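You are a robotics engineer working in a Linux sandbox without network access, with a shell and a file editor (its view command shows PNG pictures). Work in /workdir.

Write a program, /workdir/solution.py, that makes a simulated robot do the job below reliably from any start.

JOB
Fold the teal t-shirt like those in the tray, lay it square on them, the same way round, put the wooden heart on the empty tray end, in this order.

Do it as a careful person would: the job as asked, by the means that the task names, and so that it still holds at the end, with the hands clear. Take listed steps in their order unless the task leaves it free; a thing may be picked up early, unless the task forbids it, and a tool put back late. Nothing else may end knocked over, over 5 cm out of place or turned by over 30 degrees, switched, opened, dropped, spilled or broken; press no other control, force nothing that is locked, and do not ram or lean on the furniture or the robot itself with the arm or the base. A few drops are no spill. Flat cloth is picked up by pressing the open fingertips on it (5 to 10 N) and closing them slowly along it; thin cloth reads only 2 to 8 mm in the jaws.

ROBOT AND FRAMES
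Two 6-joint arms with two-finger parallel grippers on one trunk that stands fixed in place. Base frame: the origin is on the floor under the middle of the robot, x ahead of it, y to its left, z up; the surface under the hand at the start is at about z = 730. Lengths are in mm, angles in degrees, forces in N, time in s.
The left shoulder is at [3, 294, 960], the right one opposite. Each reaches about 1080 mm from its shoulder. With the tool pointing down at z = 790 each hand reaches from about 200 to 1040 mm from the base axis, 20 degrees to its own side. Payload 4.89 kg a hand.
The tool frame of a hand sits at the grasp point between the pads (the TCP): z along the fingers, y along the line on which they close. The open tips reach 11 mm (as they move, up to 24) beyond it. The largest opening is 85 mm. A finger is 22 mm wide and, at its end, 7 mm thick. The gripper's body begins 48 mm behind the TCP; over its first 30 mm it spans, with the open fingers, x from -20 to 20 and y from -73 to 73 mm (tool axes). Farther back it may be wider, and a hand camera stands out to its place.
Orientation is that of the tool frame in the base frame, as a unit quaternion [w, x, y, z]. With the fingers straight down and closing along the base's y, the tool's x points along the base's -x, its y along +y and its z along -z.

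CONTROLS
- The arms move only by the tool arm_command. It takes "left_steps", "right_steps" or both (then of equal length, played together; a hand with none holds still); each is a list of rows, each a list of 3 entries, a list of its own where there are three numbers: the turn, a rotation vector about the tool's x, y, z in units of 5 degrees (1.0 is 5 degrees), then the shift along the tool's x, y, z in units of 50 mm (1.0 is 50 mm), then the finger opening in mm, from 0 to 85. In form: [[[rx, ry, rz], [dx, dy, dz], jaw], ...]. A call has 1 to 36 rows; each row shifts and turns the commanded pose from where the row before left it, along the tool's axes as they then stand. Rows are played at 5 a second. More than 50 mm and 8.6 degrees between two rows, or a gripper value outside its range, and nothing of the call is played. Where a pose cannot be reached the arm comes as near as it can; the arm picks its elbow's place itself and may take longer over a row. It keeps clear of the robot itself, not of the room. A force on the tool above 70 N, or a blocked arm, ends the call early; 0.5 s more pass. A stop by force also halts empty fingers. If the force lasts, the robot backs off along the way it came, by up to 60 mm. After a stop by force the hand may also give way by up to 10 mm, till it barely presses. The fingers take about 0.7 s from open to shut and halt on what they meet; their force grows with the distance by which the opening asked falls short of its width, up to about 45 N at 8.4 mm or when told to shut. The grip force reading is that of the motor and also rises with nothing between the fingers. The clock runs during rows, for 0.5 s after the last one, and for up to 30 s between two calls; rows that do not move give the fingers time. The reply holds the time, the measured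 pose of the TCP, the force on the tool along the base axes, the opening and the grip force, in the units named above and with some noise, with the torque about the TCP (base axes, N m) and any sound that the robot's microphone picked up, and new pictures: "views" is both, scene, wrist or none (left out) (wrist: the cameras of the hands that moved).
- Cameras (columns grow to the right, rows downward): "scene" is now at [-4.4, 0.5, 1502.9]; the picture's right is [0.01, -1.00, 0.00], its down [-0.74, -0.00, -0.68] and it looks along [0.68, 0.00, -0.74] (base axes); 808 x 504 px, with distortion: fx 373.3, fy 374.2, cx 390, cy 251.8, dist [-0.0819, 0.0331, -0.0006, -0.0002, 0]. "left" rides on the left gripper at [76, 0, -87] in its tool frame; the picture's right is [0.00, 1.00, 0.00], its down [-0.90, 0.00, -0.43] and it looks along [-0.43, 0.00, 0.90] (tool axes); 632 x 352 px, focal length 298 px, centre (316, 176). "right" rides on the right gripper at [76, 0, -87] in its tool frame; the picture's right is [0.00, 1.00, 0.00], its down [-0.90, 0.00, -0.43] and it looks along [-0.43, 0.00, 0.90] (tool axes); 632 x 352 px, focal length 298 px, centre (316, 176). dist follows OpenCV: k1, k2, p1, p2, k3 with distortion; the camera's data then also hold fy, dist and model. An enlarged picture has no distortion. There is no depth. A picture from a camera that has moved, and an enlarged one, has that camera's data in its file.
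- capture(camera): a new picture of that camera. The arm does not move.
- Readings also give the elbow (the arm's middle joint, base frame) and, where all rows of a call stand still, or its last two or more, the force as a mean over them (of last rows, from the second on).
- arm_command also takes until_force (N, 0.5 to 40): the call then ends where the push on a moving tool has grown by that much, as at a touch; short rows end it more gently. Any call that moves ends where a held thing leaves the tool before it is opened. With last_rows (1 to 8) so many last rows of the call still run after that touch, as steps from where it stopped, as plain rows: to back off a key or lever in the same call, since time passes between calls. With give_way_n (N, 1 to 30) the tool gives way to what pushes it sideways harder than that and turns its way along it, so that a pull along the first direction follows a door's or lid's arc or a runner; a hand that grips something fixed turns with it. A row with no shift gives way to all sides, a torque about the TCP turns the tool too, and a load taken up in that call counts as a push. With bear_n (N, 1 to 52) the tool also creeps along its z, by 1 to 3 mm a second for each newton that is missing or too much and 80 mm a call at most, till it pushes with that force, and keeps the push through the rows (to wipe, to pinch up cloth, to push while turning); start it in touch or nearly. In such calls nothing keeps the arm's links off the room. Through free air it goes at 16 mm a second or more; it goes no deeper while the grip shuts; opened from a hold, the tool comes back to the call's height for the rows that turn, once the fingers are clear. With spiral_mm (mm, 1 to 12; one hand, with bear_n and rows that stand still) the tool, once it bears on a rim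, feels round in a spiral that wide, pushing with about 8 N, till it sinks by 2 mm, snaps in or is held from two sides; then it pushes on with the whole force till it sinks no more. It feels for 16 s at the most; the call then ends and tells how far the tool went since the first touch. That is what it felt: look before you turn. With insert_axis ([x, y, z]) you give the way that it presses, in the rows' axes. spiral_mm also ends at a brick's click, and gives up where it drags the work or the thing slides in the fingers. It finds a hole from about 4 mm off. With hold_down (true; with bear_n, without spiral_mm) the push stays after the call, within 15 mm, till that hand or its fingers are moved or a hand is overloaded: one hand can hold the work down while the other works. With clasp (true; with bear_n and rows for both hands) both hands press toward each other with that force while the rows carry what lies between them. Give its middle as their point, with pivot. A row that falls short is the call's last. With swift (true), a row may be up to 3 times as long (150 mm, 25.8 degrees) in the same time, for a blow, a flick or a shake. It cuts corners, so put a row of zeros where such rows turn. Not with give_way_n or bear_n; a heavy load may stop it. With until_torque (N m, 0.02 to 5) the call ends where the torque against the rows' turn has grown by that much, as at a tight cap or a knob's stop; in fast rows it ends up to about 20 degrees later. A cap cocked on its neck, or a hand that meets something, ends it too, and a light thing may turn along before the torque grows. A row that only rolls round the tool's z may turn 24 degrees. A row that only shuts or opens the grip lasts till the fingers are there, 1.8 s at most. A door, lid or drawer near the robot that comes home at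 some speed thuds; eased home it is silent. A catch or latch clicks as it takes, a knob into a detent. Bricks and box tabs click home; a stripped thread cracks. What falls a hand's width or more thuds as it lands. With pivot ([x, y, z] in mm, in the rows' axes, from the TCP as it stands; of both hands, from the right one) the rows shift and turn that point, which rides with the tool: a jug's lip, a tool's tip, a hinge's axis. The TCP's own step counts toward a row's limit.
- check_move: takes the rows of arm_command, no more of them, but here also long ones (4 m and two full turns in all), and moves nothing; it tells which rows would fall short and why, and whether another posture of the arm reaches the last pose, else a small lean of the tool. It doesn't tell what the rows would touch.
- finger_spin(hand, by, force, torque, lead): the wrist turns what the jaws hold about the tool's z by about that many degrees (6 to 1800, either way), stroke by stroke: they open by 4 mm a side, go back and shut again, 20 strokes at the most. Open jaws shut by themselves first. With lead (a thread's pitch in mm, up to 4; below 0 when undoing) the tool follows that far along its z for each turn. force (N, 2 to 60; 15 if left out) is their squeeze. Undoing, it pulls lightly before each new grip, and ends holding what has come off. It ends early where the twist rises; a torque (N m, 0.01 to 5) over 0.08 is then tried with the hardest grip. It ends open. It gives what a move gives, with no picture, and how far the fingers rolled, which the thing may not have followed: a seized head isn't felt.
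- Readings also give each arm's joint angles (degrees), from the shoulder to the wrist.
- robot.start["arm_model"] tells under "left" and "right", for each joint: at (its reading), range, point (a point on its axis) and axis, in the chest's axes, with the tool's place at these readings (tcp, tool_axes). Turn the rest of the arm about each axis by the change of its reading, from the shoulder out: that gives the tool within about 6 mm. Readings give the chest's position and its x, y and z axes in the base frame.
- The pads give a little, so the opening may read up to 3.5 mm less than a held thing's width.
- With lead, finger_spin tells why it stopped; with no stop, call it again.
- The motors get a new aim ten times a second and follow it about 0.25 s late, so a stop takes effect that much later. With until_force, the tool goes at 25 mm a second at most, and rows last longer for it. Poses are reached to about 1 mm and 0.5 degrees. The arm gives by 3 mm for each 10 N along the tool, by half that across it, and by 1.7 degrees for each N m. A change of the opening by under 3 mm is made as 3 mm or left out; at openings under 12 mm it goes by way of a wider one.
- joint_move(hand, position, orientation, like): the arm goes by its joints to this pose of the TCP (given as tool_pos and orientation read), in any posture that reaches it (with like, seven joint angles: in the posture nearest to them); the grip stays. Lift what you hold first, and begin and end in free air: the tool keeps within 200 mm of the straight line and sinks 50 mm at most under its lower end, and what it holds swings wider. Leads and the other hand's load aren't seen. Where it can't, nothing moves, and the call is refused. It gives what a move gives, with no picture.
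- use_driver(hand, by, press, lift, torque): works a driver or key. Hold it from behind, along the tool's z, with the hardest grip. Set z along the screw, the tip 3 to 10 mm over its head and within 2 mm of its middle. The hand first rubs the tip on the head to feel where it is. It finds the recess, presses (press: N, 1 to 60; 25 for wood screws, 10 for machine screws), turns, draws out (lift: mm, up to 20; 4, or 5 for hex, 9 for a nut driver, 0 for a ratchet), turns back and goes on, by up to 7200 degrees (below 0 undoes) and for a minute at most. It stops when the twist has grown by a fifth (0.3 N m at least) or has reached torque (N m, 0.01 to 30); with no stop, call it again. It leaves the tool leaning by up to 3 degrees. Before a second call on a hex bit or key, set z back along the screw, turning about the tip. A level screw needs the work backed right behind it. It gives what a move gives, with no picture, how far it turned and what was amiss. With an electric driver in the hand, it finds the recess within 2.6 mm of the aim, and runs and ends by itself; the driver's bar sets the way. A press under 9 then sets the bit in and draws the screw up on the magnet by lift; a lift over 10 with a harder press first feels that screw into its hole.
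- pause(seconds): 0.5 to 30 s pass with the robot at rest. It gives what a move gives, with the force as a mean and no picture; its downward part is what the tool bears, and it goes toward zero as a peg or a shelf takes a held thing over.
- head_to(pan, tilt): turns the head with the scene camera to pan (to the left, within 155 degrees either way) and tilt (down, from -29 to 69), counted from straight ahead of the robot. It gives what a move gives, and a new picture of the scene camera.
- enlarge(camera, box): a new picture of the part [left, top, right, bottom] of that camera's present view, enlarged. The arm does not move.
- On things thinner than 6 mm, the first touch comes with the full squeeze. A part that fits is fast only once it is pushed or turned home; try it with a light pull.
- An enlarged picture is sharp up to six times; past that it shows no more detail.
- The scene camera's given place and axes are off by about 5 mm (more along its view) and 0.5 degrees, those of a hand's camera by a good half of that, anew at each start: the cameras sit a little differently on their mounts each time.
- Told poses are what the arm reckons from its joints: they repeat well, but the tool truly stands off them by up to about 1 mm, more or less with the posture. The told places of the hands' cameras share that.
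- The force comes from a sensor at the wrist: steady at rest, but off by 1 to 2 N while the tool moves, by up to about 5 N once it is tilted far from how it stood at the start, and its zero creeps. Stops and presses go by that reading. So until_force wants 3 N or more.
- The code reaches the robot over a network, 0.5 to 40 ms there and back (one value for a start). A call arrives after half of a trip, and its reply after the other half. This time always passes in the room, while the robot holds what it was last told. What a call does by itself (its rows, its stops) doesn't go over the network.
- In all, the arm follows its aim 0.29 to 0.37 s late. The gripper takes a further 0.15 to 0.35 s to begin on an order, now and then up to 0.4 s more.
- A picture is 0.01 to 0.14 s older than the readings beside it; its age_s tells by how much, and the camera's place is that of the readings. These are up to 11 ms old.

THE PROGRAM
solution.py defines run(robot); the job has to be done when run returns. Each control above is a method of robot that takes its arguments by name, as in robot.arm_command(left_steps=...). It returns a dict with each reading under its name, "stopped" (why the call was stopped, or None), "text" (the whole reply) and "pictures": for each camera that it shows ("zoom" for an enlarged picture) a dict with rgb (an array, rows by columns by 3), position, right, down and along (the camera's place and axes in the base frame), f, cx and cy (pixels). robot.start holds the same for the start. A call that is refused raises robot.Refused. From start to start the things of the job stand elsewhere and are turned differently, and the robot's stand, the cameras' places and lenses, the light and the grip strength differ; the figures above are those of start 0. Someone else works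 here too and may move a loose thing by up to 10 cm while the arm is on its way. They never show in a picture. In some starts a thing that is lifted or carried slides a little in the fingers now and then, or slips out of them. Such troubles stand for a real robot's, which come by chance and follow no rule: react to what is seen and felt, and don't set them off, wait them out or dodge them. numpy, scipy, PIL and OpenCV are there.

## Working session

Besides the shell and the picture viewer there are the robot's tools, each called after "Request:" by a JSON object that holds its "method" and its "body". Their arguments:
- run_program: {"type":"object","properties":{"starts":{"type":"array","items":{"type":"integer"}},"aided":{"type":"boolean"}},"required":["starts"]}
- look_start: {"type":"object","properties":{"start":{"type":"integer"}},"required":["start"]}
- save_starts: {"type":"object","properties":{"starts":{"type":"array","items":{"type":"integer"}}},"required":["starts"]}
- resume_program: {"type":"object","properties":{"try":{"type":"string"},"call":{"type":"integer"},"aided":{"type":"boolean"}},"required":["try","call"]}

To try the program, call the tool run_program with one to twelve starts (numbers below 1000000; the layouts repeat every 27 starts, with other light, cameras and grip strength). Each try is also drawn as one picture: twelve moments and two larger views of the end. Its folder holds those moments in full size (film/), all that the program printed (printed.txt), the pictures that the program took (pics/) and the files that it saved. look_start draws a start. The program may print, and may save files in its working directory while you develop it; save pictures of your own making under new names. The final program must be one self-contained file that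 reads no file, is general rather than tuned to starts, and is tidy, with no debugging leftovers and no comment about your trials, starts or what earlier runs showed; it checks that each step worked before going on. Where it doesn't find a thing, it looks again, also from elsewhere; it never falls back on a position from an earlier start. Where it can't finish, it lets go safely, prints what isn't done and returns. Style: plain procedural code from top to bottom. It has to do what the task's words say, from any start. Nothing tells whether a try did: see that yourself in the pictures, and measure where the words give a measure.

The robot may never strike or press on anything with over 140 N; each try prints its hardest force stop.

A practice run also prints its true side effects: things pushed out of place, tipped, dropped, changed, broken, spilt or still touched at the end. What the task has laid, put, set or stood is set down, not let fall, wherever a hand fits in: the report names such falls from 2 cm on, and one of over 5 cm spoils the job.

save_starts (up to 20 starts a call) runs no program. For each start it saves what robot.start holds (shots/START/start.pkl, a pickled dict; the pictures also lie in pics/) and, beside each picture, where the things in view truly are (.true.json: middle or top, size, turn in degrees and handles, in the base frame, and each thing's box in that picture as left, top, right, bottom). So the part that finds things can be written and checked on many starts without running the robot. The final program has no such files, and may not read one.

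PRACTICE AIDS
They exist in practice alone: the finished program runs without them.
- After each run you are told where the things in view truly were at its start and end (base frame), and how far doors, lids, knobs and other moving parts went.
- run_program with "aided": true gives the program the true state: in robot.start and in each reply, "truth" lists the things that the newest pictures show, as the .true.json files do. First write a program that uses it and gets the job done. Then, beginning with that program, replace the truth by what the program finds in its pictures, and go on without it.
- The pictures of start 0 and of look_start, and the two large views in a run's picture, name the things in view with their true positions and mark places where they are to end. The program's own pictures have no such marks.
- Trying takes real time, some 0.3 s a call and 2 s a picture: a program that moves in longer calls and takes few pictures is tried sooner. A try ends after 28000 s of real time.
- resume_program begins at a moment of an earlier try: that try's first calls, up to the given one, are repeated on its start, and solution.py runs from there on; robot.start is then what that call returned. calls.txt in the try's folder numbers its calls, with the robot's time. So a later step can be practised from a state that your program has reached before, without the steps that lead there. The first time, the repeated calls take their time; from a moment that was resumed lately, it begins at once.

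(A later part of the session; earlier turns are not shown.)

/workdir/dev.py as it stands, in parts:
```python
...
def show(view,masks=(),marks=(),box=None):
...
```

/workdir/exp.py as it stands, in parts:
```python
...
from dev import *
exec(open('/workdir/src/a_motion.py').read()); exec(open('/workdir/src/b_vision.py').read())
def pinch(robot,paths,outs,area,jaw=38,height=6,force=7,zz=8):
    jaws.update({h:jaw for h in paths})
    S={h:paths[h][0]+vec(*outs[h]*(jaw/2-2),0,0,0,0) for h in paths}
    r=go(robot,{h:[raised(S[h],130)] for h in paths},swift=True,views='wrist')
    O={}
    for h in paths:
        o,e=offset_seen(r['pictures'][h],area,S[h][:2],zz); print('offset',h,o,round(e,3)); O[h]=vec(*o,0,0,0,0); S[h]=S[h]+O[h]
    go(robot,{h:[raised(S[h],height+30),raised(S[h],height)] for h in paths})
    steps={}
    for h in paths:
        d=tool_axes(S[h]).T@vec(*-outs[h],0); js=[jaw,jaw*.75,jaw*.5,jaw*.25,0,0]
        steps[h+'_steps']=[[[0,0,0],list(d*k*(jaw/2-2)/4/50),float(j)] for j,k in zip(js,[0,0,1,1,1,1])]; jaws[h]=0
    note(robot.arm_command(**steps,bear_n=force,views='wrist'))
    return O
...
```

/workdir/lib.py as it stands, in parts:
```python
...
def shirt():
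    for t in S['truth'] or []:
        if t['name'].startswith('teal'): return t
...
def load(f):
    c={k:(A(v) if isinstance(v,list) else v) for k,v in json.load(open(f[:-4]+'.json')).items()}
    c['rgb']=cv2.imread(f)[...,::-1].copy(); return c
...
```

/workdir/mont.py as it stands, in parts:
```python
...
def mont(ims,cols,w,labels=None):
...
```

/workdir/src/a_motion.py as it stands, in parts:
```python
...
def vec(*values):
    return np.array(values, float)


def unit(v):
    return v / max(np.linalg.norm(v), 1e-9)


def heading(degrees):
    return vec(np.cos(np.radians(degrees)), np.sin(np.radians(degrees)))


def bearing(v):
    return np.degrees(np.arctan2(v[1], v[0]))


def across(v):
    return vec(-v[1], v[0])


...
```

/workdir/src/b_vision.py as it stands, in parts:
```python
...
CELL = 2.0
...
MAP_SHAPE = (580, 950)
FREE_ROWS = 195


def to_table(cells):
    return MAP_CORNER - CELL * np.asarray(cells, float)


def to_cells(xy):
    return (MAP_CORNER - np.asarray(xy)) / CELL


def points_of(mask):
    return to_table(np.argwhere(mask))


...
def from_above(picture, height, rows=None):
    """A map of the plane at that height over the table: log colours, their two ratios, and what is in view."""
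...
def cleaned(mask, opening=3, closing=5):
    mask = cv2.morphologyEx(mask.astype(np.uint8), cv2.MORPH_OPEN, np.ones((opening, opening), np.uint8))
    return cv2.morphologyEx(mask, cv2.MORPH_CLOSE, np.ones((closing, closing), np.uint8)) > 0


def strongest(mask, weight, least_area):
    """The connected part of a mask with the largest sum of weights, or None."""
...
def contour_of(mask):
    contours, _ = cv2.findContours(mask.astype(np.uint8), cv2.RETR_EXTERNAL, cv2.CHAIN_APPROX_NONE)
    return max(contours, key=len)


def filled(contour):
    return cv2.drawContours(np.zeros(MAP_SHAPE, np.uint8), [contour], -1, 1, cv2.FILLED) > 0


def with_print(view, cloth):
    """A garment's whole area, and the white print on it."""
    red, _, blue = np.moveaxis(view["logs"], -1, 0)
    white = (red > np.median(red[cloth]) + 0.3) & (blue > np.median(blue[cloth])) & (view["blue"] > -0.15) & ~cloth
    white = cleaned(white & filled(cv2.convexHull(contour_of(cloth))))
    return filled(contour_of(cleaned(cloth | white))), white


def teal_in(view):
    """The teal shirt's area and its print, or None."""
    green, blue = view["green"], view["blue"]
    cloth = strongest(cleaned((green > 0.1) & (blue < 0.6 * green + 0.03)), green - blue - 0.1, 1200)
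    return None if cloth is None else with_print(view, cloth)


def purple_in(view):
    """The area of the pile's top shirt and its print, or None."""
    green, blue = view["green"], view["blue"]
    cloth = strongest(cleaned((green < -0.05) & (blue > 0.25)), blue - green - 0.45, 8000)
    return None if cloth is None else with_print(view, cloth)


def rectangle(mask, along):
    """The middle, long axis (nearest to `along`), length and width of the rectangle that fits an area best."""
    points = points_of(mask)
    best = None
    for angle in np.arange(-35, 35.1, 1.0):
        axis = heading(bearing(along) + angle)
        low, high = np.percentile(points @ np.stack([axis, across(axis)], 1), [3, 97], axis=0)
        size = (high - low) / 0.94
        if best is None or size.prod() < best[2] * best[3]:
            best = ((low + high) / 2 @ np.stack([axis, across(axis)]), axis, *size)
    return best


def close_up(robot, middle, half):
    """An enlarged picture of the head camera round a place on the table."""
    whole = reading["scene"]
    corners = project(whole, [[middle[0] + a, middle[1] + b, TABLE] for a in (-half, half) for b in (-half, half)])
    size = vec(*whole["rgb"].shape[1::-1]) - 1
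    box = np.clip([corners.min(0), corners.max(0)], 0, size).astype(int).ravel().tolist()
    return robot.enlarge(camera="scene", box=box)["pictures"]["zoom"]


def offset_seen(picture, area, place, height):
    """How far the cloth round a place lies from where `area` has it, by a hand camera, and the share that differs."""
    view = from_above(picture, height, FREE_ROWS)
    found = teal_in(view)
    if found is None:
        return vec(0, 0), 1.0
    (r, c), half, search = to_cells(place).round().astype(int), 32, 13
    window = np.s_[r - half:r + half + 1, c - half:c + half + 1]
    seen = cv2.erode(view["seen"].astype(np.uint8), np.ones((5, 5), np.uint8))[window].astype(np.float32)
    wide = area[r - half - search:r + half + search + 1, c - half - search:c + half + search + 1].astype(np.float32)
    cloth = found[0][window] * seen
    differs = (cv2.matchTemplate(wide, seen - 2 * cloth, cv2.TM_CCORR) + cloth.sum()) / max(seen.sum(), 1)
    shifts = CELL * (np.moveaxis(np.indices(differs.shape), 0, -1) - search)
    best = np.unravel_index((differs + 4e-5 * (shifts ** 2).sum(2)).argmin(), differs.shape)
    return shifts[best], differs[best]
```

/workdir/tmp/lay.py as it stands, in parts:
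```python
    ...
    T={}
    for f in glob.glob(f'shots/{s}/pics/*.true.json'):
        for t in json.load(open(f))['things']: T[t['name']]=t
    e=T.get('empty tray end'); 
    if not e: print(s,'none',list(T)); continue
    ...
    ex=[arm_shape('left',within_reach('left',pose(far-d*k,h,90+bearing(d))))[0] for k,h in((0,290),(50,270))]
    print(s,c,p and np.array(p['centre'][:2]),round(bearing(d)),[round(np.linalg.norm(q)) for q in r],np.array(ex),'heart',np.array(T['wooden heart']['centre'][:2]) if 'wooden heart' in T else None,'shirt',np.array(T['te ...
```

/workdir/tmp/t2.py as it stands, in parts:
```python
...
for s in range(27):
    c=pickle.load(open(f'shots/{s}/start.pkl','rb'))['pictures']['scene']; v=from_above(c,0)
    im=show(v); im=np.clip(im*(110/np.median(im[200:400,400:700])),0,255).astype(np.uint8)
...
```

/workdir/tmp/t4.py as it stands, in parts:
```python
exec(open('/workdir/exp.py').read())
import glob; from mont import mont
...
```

View /workdir/tmp/a.png

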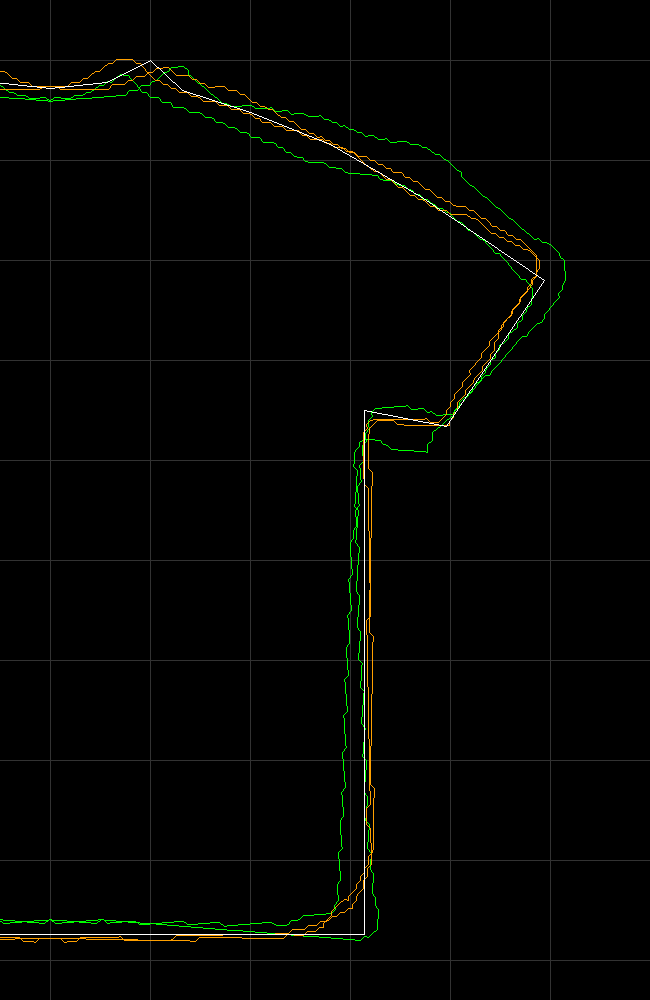

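```bash
cd /workdir && python3 - <<'EOF'
s=open('src/b_vision.py').read()
a=s.index('def purple_in'); b=s.index('def rectangle')
s=s[:a]+'''def standing_out(score, seed):
    """The part round a seed whose score is nearer to the seed's than to that of its surroundings."""
    distance = cv2.distanceTransform((~seed).astype(np.uint8), cv2.DIST_L2, 3) * CELL
    level = (np.median(score[seed]) + np.median(score[(distance > 25) & (distance < 70)])) / 2
    return strongest(cleaned((score > level) & (distance < 100)), seed, 0)


def purple_in(view):
    """The area of the pile's top shirt and its print, or None."""
    green, blue = view["green"], view["blue"]
    seed = strongest(cleaned((green < -0.05) & (blue > 0.15)), blue - green - 0.4, 6000)
    return None if seed is None else with_print(view, standing_out(np.minimum(blue, 0.5) - np.maximum(green, 0), seed))


def heart_in(view, room):
    """The wooden heart's area, or None."""
    green, blue = view["green"], view["blue"]
    seed = strongest(cleaned((green < -0.55) & (blue - green > 0.5) & room), blue - green - 0.5, 500)
    return None if seed is None else standing_out(-green, seed)


'''+s[b:]
a=s.index('def close_up'); b=s.index('def offset_seen')
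s=s[:a]+'''def sample(image, xy):
    cells = np.clip(to_cells(xy).round().astype(int), 0, np.array(MAP_SHAPE) - 1)
    return image[cells[..., 0], cells[..., 1]]


def first_step(strip):
    """The first row at which the brightness changes sharply all along a strip of the map."""
    steps = np.abs(np.nan_to_num(np.ma.median(strip[4:] - strip[:-4], axis=1).filled(0)))
    first = np.argmax(steps > 0.5 * steps.max())
    return first + steps[first:first + 5].argmax() + 2


def table_edges(view, shirt, pile):
    """The x of the table's near edge and the y of its right edge."""
    bright = np.ma.array(view["logs"].mean(2), mask=~view["seen"])
    top, left = to_cells(vec(min(shirt[0], pile[0] - 240), pile[1] - 200)).astype(int)
    right = int(to_cells(shirt)[1])
    near = top + first_step(bright[top:, left:right])
    return to_table([near, right + first_step(bright[near - 260:near - 20, right:].T)])


def pile_in(view):
    """The pile's middle, the direction of its collar, its length and its width, or None."""
    found = purple_in(view)
    if found is None or found[1].sum() * CELL ** 2 < 3000:
        return None
    return rectangle(found[0], points_of(found[0]).mean(0) - points_of(found[1]).mean(0))


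def tray_in(view, pile):
    """The middle and long axis of the tray's rim round a pile that lies at one end of it."""
    bright = view["logs"].mean(2).astype(np.float32)
    ridge = cv2.GaussianBlur(bright, (0, 0), 1.0) - cv2.GaussianBlur(bright, (0, 0), 2.5)
    corners = TRAY_SIZE / 2 * np.array([[1, 1], [-1, 1], [-1, -1], [1, -1], [1, 1]])
    rim = np.vstack([np.linspace(a, b, 50) for a, b in zip(corners, corners[1:])])
    shifts = np.moveaxis(np.mgrid[-62:-21:2, -20:21:2], 0, -1).reshape(-1, 1, 2)
    best = None
    for angle in np.arange(-5, 5.1, 1.0):
        axis = heading(bearing(pile[1]) + angle)
        frame = np.stack([axis, across(axis)])
        scores = np.clip(sample(ridge, pile[0] + (shifts + rim) @ frame), -0.06, 0.06).mean(1)
        if best is None or scores.max() > best[0]:
            best = scores.max(), pile[0] + shifts[scores.argmax(), 0] @ frame, axis
    return best[1:]


'''+s[b:]
s=s.replace('FREE_ROWS = 195\n','FREE_ROWS = 195\nTRAY_SIZE = vec(380, 250)\n')
s+='''
# ---------------------------------------------------------------- the shirt's shape

# Half of the flat shirt's outline as (u, v): u across from its middle, v down from the collar's points.
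HALF_OUTLINE = np.array([(0, 15), (28, 12), (50, 0), (66, 14), (100, 25), (140, 42), (185, 66), (247, 108),
                         (198, 184), (157, 180), (157, 437), (0, 437)], float)
SHIRT_LENGTH = 437.0


def on_shirt(frame, uv):
    """The places on the table of pattern points, for a shirt whose frame is (origin, direction of the collar)."""
    origin, axis = frame
    return origin + np.asarray(uv, float) @ np.stack([across(axis), -axis])


def in_pattern(frame, xy):
    origin, axis = frame
    return (xy - origin) @ np.stack([across(axis), -axis], 1)


def outline_band(part):
    """Pattern points 10 mm inside and outside a part of the outline, and how deep in the cloth each should lie."""
    points, depths = [], []
    for a, b in zip(HALF_OUTLINE, HALF_OUTLINE[1:]):
        line = np.linspace(a, b, int(np.linalg.norm(b - a) / (5 if b[1] < 20 else 10)) + 3)[1:-1]
        line = line[part(*line.T)]
        for depth, mirror in itertools.product((10, -10), (1, -1)):
            points += list((line + depth * across(unit(b - a))) * vec(mirror, 1))
            depths += [depth] * len(line)
    return np.array(points), np.array(depths)


def depth_map(area):
    """How far each cell lies inside (+) or outside (-) an area."""
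    inside, outside = (cv2.distanceTransform(m.astype(np.uint8), cv2.DIST_L2, 5) for m in (area, ~area))
    return (inside - outside) * CELL


def match(area, part, anchor):
    """The frame in which a part of the pattern's outline, with the point (0, anchor) on it, fits the area's best."""
    depth, (band, wanted) = depth_map(area), outline_band(part)
    band = band - vec(0, anchor)

    def best_of(places, angles):
        costs = np.array([np.minimum(np.abs(sample(depth, places[:, None] + on_shirt((0, heading(a)), band)) - wanted), 20)
                          .mean(1) for a in angles])
        turn, place = np.unravel_index(costs.argmin(), costs.shape)
        return places[place], angles[turn], costs.min()

    place, angle, _ = best_of(to_table(contour_of(area)[::3, 0, ::-1]), np.arange(0, 360, 4))
    nearby = np.moveaxis(np.mgrid[-10:11:2, -10:11:2], 0, -1).reshape(-1, 2)
    place, angle, cost = best_of(place + nearby, angle + np.arange(-4, 4.1, 0.5))
    return (place + anchor * heading(angle), heading(angle)), cost


def covered(area, frame, us, vs):
    """The share of a patch of the pattern that lies on an area."""
    return sample(area, on_shirt(frame, list(itertools.product(np.linspace(*us, 12), np.linspace(*vs, 12))))).mean()

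'''
open('src/b_vision.py','w').write(s)
EOF
cat > tmp/t5.py <<'EOF'
exec(open('/workdir/exp.py').read())
import pickle,glob; from mont import mont
ims=[]
for s in range(30):
    T={}
    for f in glob.glob(f'shots/{s}/pics/*.true.json'):
        for t in json.load(open(f))['things']: T[t['name']]=t
    c=pickle.load(open(f'shots/{s}/start.pkl','rb'))['pictures']['scene']
    v=from_above(c,0); sh=points_of(teal_in(from_above(c,30))[0]).mean(0); p=pile_in(from_above(c,44))
    if p is None: print(s,'no pile'); continue
    ed=table_edges(v,sh,p[0]); room=(to_table(np.moveaxis(np.indices(MAP_SHAPE),0,-1))>ed).all(2)
    h=heart_in(from_above(c,12),room); tr=tray_in(from_above(c,16),p); e=T['empty tray end']
    print(s,'edges',ed,'heart err',None if h is None else (points_of(h).mean(0)-T['wooden heart']['centre'][:2],h.sum()*4),'pile',np.array(p[2:]),round(bearing(p[1])-e['yaw']-90),'tray',tr[0]-125*tr[1]-e['top'][:2],round(bearing(tr[1])-e['yaw']-90),(tr[0]-p[0])@np.stack([p[1],across(p[1])],1))
    im=show(v); r,k=to_cells(ed).astype(int); cv2.line(im,(0,r),(k,r),(0,255,0),2); cv2.line(im,(k,0),(k,r),(0,255,0),2); ims.append(im[100:,200:])
cv2.imwrite('tmp/b.png',mont(ims,7,220))
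ims=[]
for d in sorted(glob.glob('runs/008*'))+sorted(glob.glob('runs/007*')):
    for f in sorted(glob.glob(d+'/pics/*_scene.png'))[4:]:
        c=lib.load(f); v=from_above(c,5); fd=teal_in(v)
        if fd is None or fd[0].sum()*4<40000 or f[-13:-10] in('031','038','052'): continue
        area,w=fd; t=time.time()
        R=[match(area,lambda u,v:(v<100),15),match(area,lambda u,v:v>300,437),match(area,lambda u,v:v>-1,15)]
        im=show(v)
        for (fr,cost),col,sl in zip(R,((0,255,255),(255,0,255)),(slice(0,8),slice(9,12))):
            for m in(1,-1):
                H=HALF_OUTLINE[sl].copy()
                if sl.start: H[0,1]=300
                cv2.polylines(im,[to_cells(on_shirt(fr,H*[m,1]))[:,::-1].astype(np.int32)],False,col,1)
        r,k=to_cells(points_of(area).mean(0)).astype(int); im=cv2.copyMakeBorder(im,160,160,160,160,0)[r:r+320,k:k+320].copy()
        cv2.putText(im,' '.join(f'{x[1]:.1f}' for x in R)+f' a{area.sum()*4/1450:.0f} w{w.sum()*4/100:.0f}',(3,312),0,.6,(255,255,255),2); ims.append(im)
cv2.imwrite('tmp/a.png',mont(ims,8,240)); print(time.time()-t)
EOF
python3 tmp/t5.py
```

```text
0 edges [ 302. -530.] heart err (array([ 17., -14.]), np.int64(2168)) pile [214. 185.] 2 tray [16. -4.] 0 [-36.  11.]
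1 edges [ 196. -482.] heart err (array([ 13., -17.]), np.int64(2124)) pile [216. 186.] 3 tray [13. -4.] 0 [-37.  12.]
2 edges [ 334. -118.] heart err (array([-8., -3.]), np.int64(2052)) pile [209. 183.] -2 tray [-7.  3.] 0 [-26.   9.]
3 no pile
4 edges [ 292. -522.] heart err (array([ 5., 10.]), np.int64(2224)) pile [215. 186.] 5 tray [-3.  9.] 0 [-37.  13.]
5 edges [ 292. -474.] heart err (array([12.,  2.]), np.int64(2020)) pile [215. 182.] 4 tray [3. 6.] 0 [-35.  12.]
6 no pile
7 no pile
8 edges [ 342. -516.] heart err (array([-5.,  1.]), np.int64(2000)) pile [210. 181.] 3 tray [1. 3.] 0 [-31.  12.]
9 edges [ 240. -510.] heart err (array([-7., 12.]), np.int64(1892)) pile [307. 218.] -58 tray [ 52. 143.] -62 [-62.   0.]
10 no pile
11 no pile
12 no pile
13 no pile
14 edges [ 296. -156.] heart err (array([1., 9.]), np.int64(2092)) pile [291. 232.] -74 tray [ 99. 130.] -70 [-57. -16.]
15 no pile
16 edges [ 242. -514.] heart err (array([1., 9.]), np.int64(1888)) pile [214. 174.] 3 tray [0. 2.] 0 [-32.  10.]
17 edges [ 246. -578.] heart err (array([  8., -14.]), np.int64(2336)) pile [214. 177.] 4 tray [ 6. -5.] 0 [-37.  11.]
18 edges [ 236. -416.] heart err (array([-11.,   8.]), np.int64(2012)) pile [209. 183.] 2 tray [-13.  -2.] 0 [-35.  15.]
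19 edges [ 292. -420.] heart err (array([16.,  8.]), np.int64(2024)) pile [221. 180.] 5 tray [ 6. 14.] 1 [-35.  10.]
20 edges [ 282. -468.] heart err (array([-3.,  4.]), np.int64(2080)) pile [212. 185.] 4 tray [-11.   8.] 1 [-33.  12.]
21 no pile
22 edges [ 232. -422.] heart err (array([-9.,  3.]), np.int64(1964)) pile [210. 179.] 3 tray [-8.  2.] 1 [-34.  11.]
23 edges [ 186. -460.] heart err (array([-14.,   1.]), np.int64(1820)) pile [207. 180.] 3 tray [-3.  0.] -1 [-31.  12.]
24 edges [ 292. -468.] heart err (array([ 7., -1.]), np.int64(2132)) pile [217. 182.] 5 tray [4. 5.] 1 [-33.  12.]
25 edges [ 186. -462.] heart err (array([-13.,   7.]), np.int64(1852)) pile [207. 183.] 2 tray [-8. -2.] 0 [-40.  11.]
26 no pile
27 no pile
28 edges [ 188. -478.] heart err (array([ 2., -8.]), np.int64(2148)) pile [210. 184.] 3 tray [-2. -1.] 0 [-36.  10.]
29 no pile
0.560584545135498
```

View /workdir/tmp/a.png

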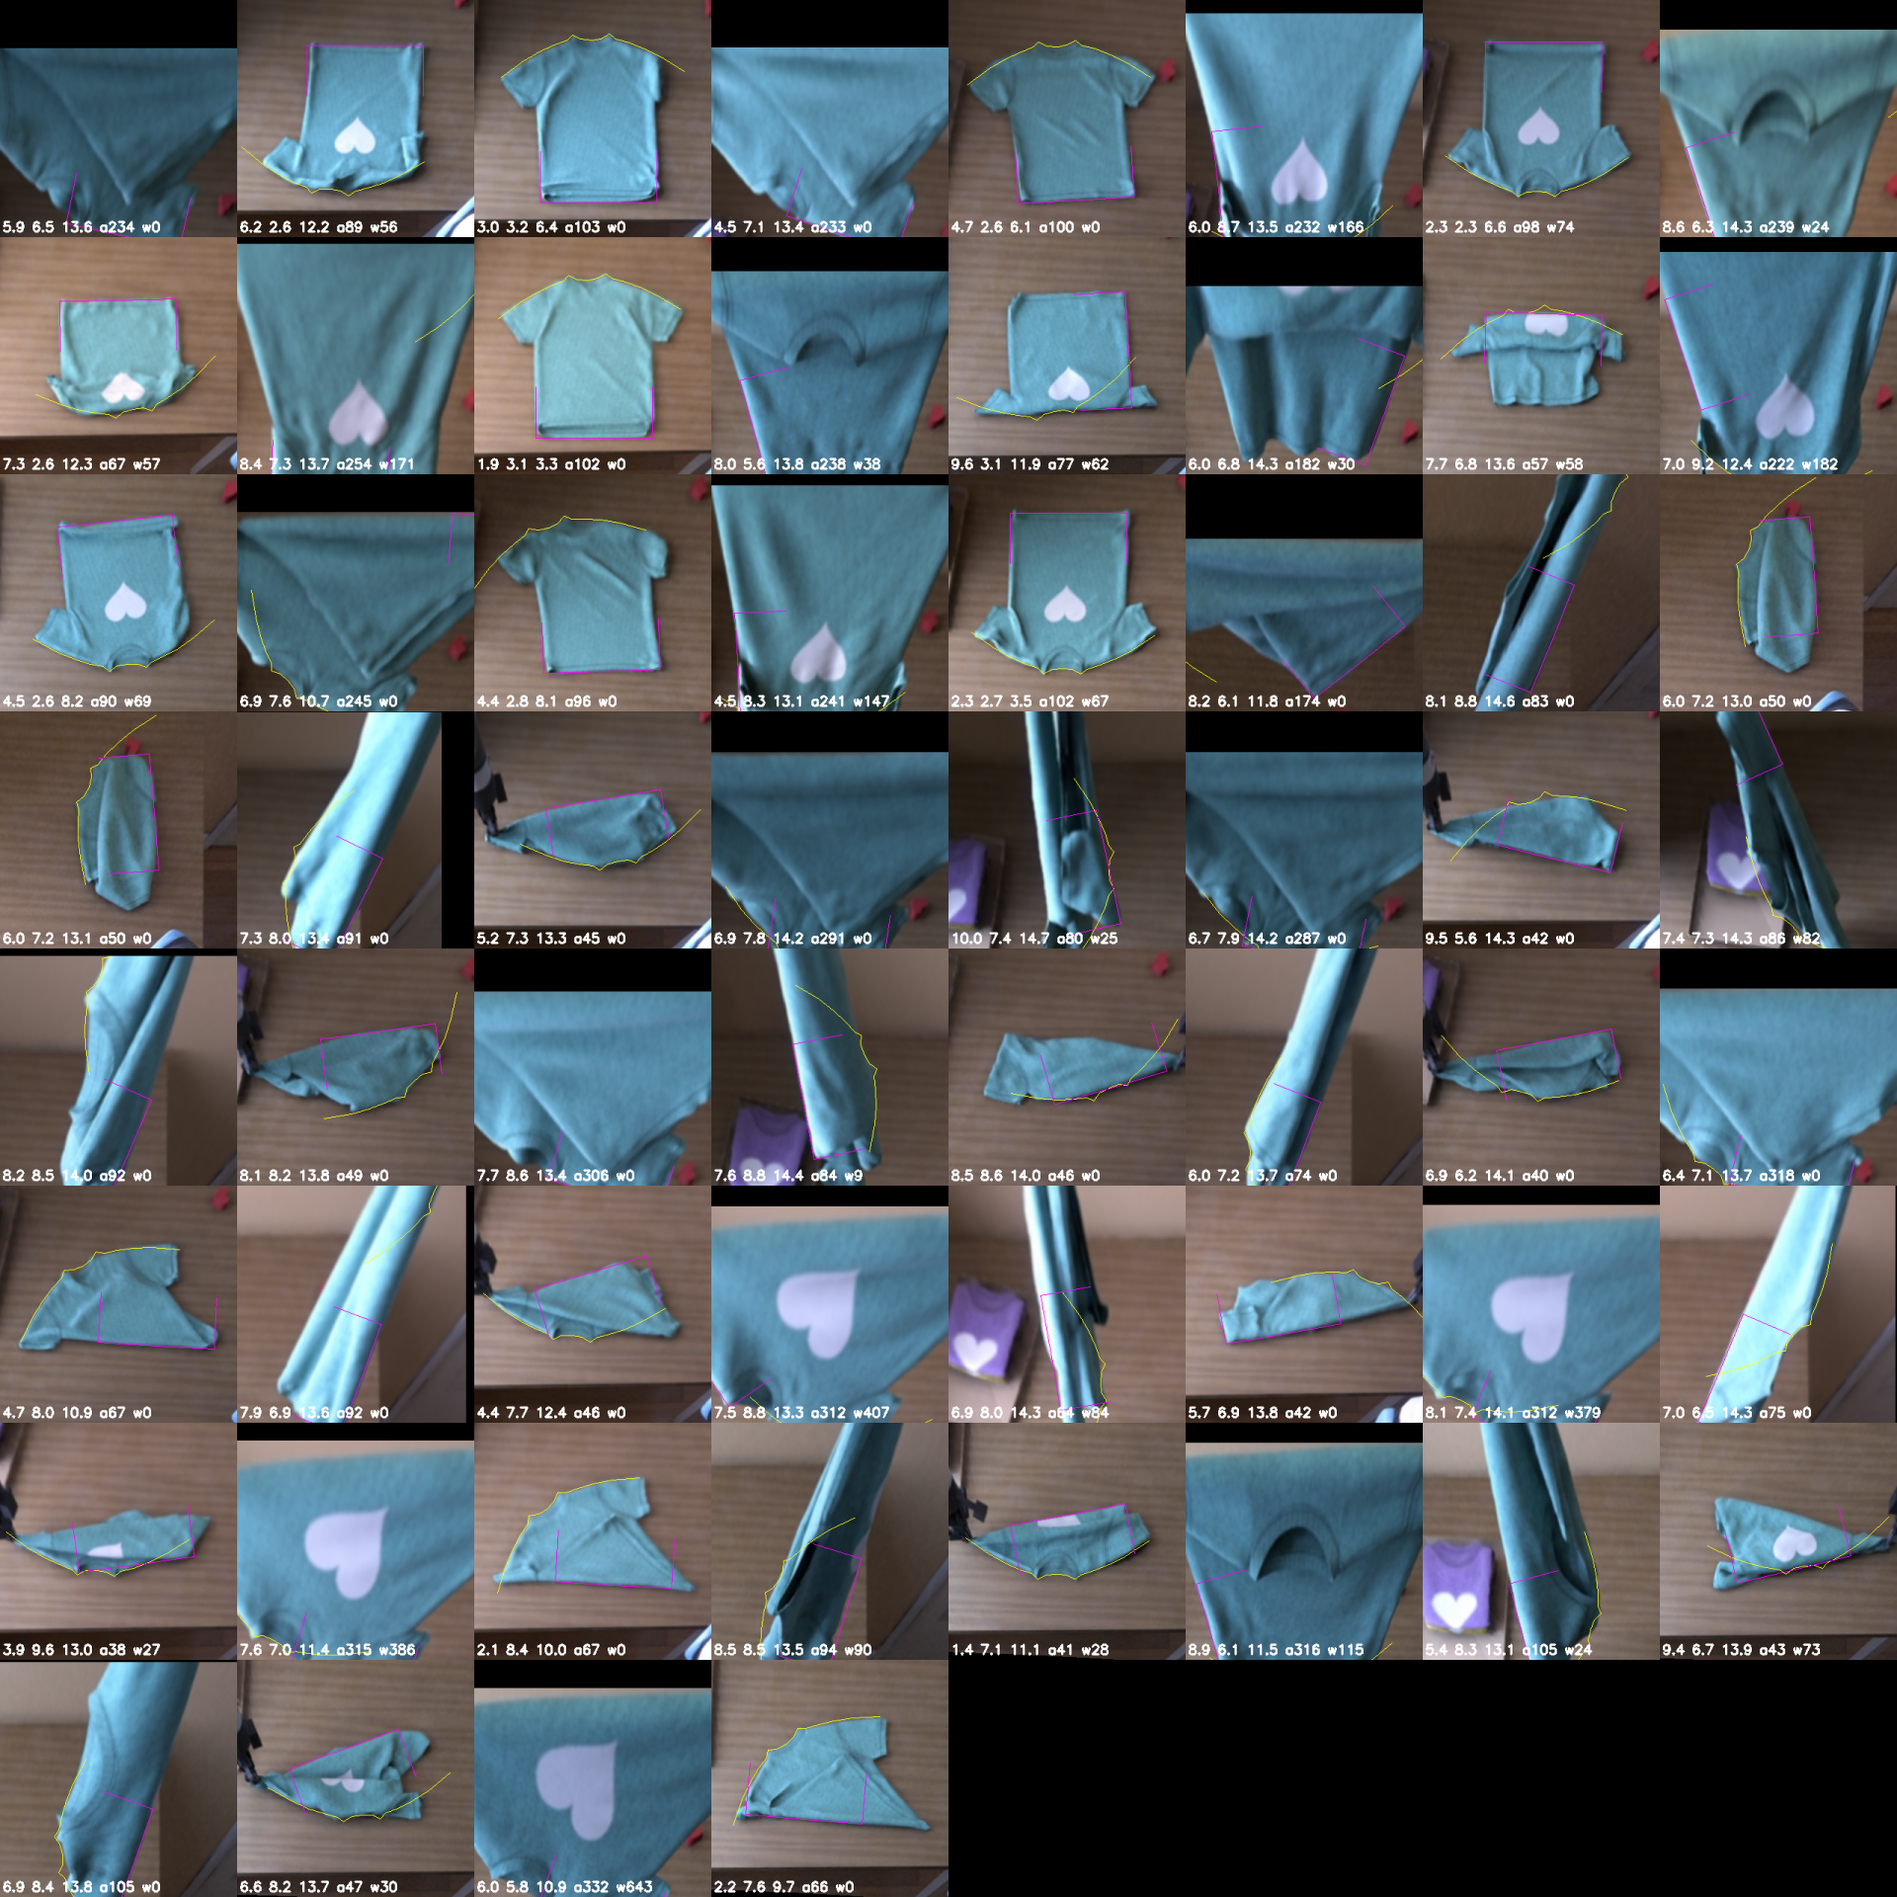

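View /workdir/tmp/b.png

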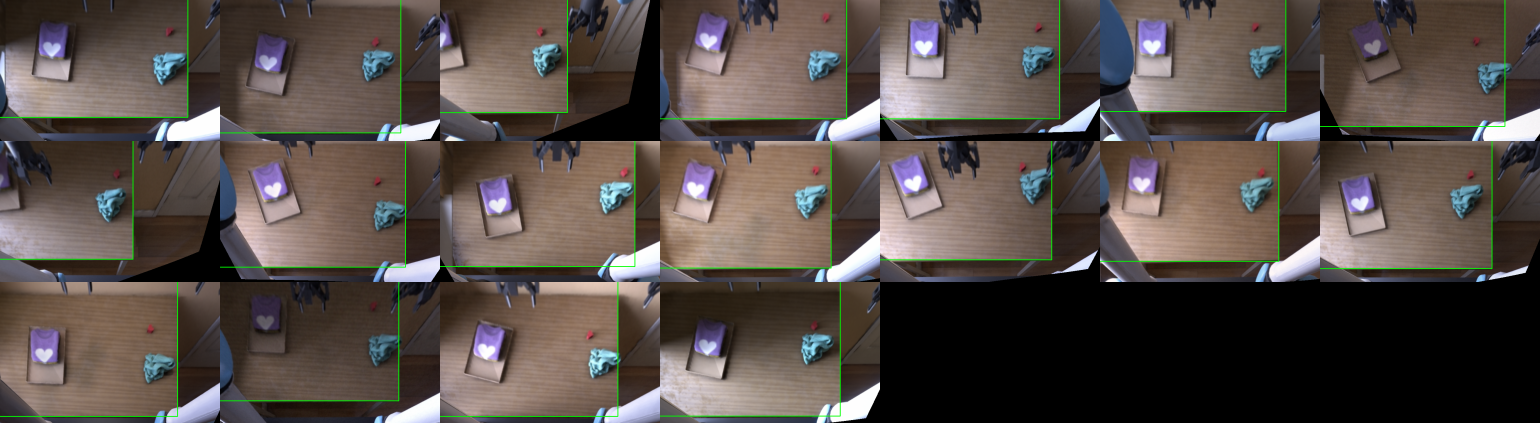

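```bash
cd /workdir && python3 - <<'EOF'
s=open('src/b_vision.py').read()
a=s.index('def with_print'); b=s.index('def teal_in')
s=s[:a]+'''def with_print(view, cloth):
    """A garment's whole area, and the white print on it."""
    palest = view["logs"].min(2)
    paler = palest - np.median(palest[cloth])
    white = strongest(cleaned((paler > 0.33) & ~cloth & filled(cv2.convexHull(contour_of(cloth)))), paler, 150)
    white = np.zeros_like(cloth) if white is None else white
    return filled(contour_of(cleaned(cloth | white))), white


'''+s[b:]
s=s.replace('''cleaned((green < -0.05) & (blue > 0.15)), blue - green - 0.4, 6000)''','''cleaned((blue - green > 0.4) & (blue > 0.1)), blue - green - 0.4, 6000)''')
s=s.replace('standing_out(np.minimum(blue, 0.5) - np.maximum(green, 0), seed)','standing_out(blue - green, seed)')
s=s.replace('np.mgrid[-62:-21:2, -20:21:2]','np.mgrid[-62:-15:2, -20:27:2]')
open('src/b_vision.py','w').write(s)
t=open('tmp/t5.py').read(); t=t[:t.index("ims=[]\nfor d in")].replace("print(s,'edges'","print(s,'w',purple_in(from_above(c,44))[1].sum()*4,'edges'").replace("h.sum()*4)","int(h.sum()*4))"); open('tmp/t5.py','w').write(t)
EOF
python3 tmp/t5.py | sed 's/array//'
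```

```text
0 w 7356 edges [ 302. -530.] heart err (([ 17., -14.]), 2168) pile [211. 186.] 1 tray [17. -4.] 0 [-36.  11.]
1 w 7356 edges [ 196. -482.] heart err (([ 13., -17.]), 2124) pile [213. 187.] 2 tray [13. -2.] 0 [-38.  11.]
2 w 7348 edges [ 334. -118.] heart err (([-8., -3.]), 2052) pile [206. 186.] -4 tray [-7.  2.] -1 [-26.   7.]
3 w 6740 edges [ 346. -520.] heart err (([-4., -6.]), 2140) pile [211. 174.] 3 tray [ 9. -8.] 0 [-27.  11.]
4 w 7560 edges [ 292. -522.] heart err (([ 5., 10.]), 2224) pile [213. 187.] 4 tray [-3.  8.] 0 [-37.  13.]
5 w 7892 edges [ 292. -474.] heart err (([12.,  2.]), 2020) pile [213. 182.] 6 tray [2. 4.] 1 [-35.  13.]
6 w 6392 edges [ 186. -472.] heart err (([-7., -2.]), 1932) pile [212. 174.] 2 tray [-2. -3.] -1 [-27.  11.]
7 w 7176 edges [ 236. -526.] heart err (([-10., -12.]), 2224) pile [209. 184.] 2 tray [-3. -4.] -1 [-35.  12.]
8 w 7752 edges [ 342. -516.] heart err (([-5.,  1.]), 2000) pile [209. 181.] 2 tray [-0.  5.] 0 [-32.  13.]
9 w 6976 edges [ 240. -510.] heart err (([-7., 12.]), 1892) pile [212. 172.] 2 tray [-4. 19.] 0 [-29.  21.]
10 w 7300 edges [ 404. -476.] heart err (([ 31., -11.]), 2172) pile [220. 184.] 4 tray [25.  8.] 0 [-35.  12.]
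11 w 7056 edges [ 244. -562.] heart err (([ 1., 12.]), 2092) pile [211. 178.] 4 tray [5. 3.] 0 [-31.  10.]
12 w 6804 edges [ 248. -620.] heart err (([ 5., -6.]), 2096) pile [214. 176.] 2 tray [16.  3.] 0 [-32.   9.]
13 w 6876 edges [ 192. -262.] heart err (([-10.,   4.]), 1796) pile [206. 185.] 3 tray [-1. -1.] 1 [-34.  13.]
14 w 7132 edges [ 296. -156.] heart err (([1., 9.]), 2092) pile [212. 183.] 2 tray [ 9. 11.] 1 [-28.  10.]
15 w 7116 edges [ 194. -566.] heart err (([ 6., -1.]), 2072) pile [214. 178.] 3 tray [6. 5.] 1 [-34.  11.]
16 w 7416 edges [ 242. -514.] heart err (([1., 9.]), 1888) pile [211. 174.] 4 tray [-1.  4.] 0 [-31.  12.]
17 w 7604 edges [ 246. -578.] heart err (([  8., -14.]), 2336) pile [212. 177.] 3 tray [ 8. -5.] 0 [-35.  12.]
18 w 7628 edges [ 236. -416.] heart err (([-11.,   8.]), 2012) pile [206. 185.] 3 tray [-13.  -4.] 1 [-35.  15.]
19 w 7968 edges [ 292. -420.] heart err (([16.,  8.]), 2024) pile [219. 179.] 4 tray [ 8. 15.] 1 [-33.  12.]
20 w 7408 edges [ 282. -468.] heart err (([-3.,  4.]), 2080) pile [210. 186.] 4 tray [-12.  10.] 1 [-35.  14.]
21 w 6856 edges [ 186. -632.] heart err (([ -8., -13.]), 2072) pile [208. 176.] 3 tray [-10. -11.] 1 [-34.  13.]
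22 w 7408 edges [ 232. -422.] heart err (([-9.,  3.]), 1964) pile [209. 179.] 4 tray [-7.  3.] 0 [-31.  12.]
23 w 7184 edges [ 186. -460.] heart err (([-14.,   1.]), 1820) pile [205. 181.] 2 tray [-3.  1.] 0 [-32.  13.]
24 w 7272 edges [ 292. -468.] heart err (([ 7., -1.]), 2132) pile [215. 181.] 3 tray [4. 7.] 0 [-33.  12.]
25 w 7608 edges [ 186. -462.] heart err (([-13.,   7.]), 1852) pile [205. 186.] 0 tray [-8. -1.] -1 [-40.   9.]
26 w 6864 edges [ 610. -480.] heart err (([ -0., -15.]), 2244) pile [216. 176.] 2 tray [ 2. -4.] -1 [-30.   8.]
27 w 7296 edges [ 290. -514.] heart err (([6., 2.]), 2160) pile [215. 187.] 1 tray [12. 18.] 0 [-34.  13.]
28 w 7224 edges [ 188. -478.] heart err (([ 2., -8.]), 2148) pile [208. 185.] -1 tray [-3.  1.] 0 [-38.   9.]
29 w 7032 edges [ 340. -122.] heart err (([-3., -8.]), 2032) pile [211. 173.] 10 tray [6. 1.] 5 [-14.  25.]
```

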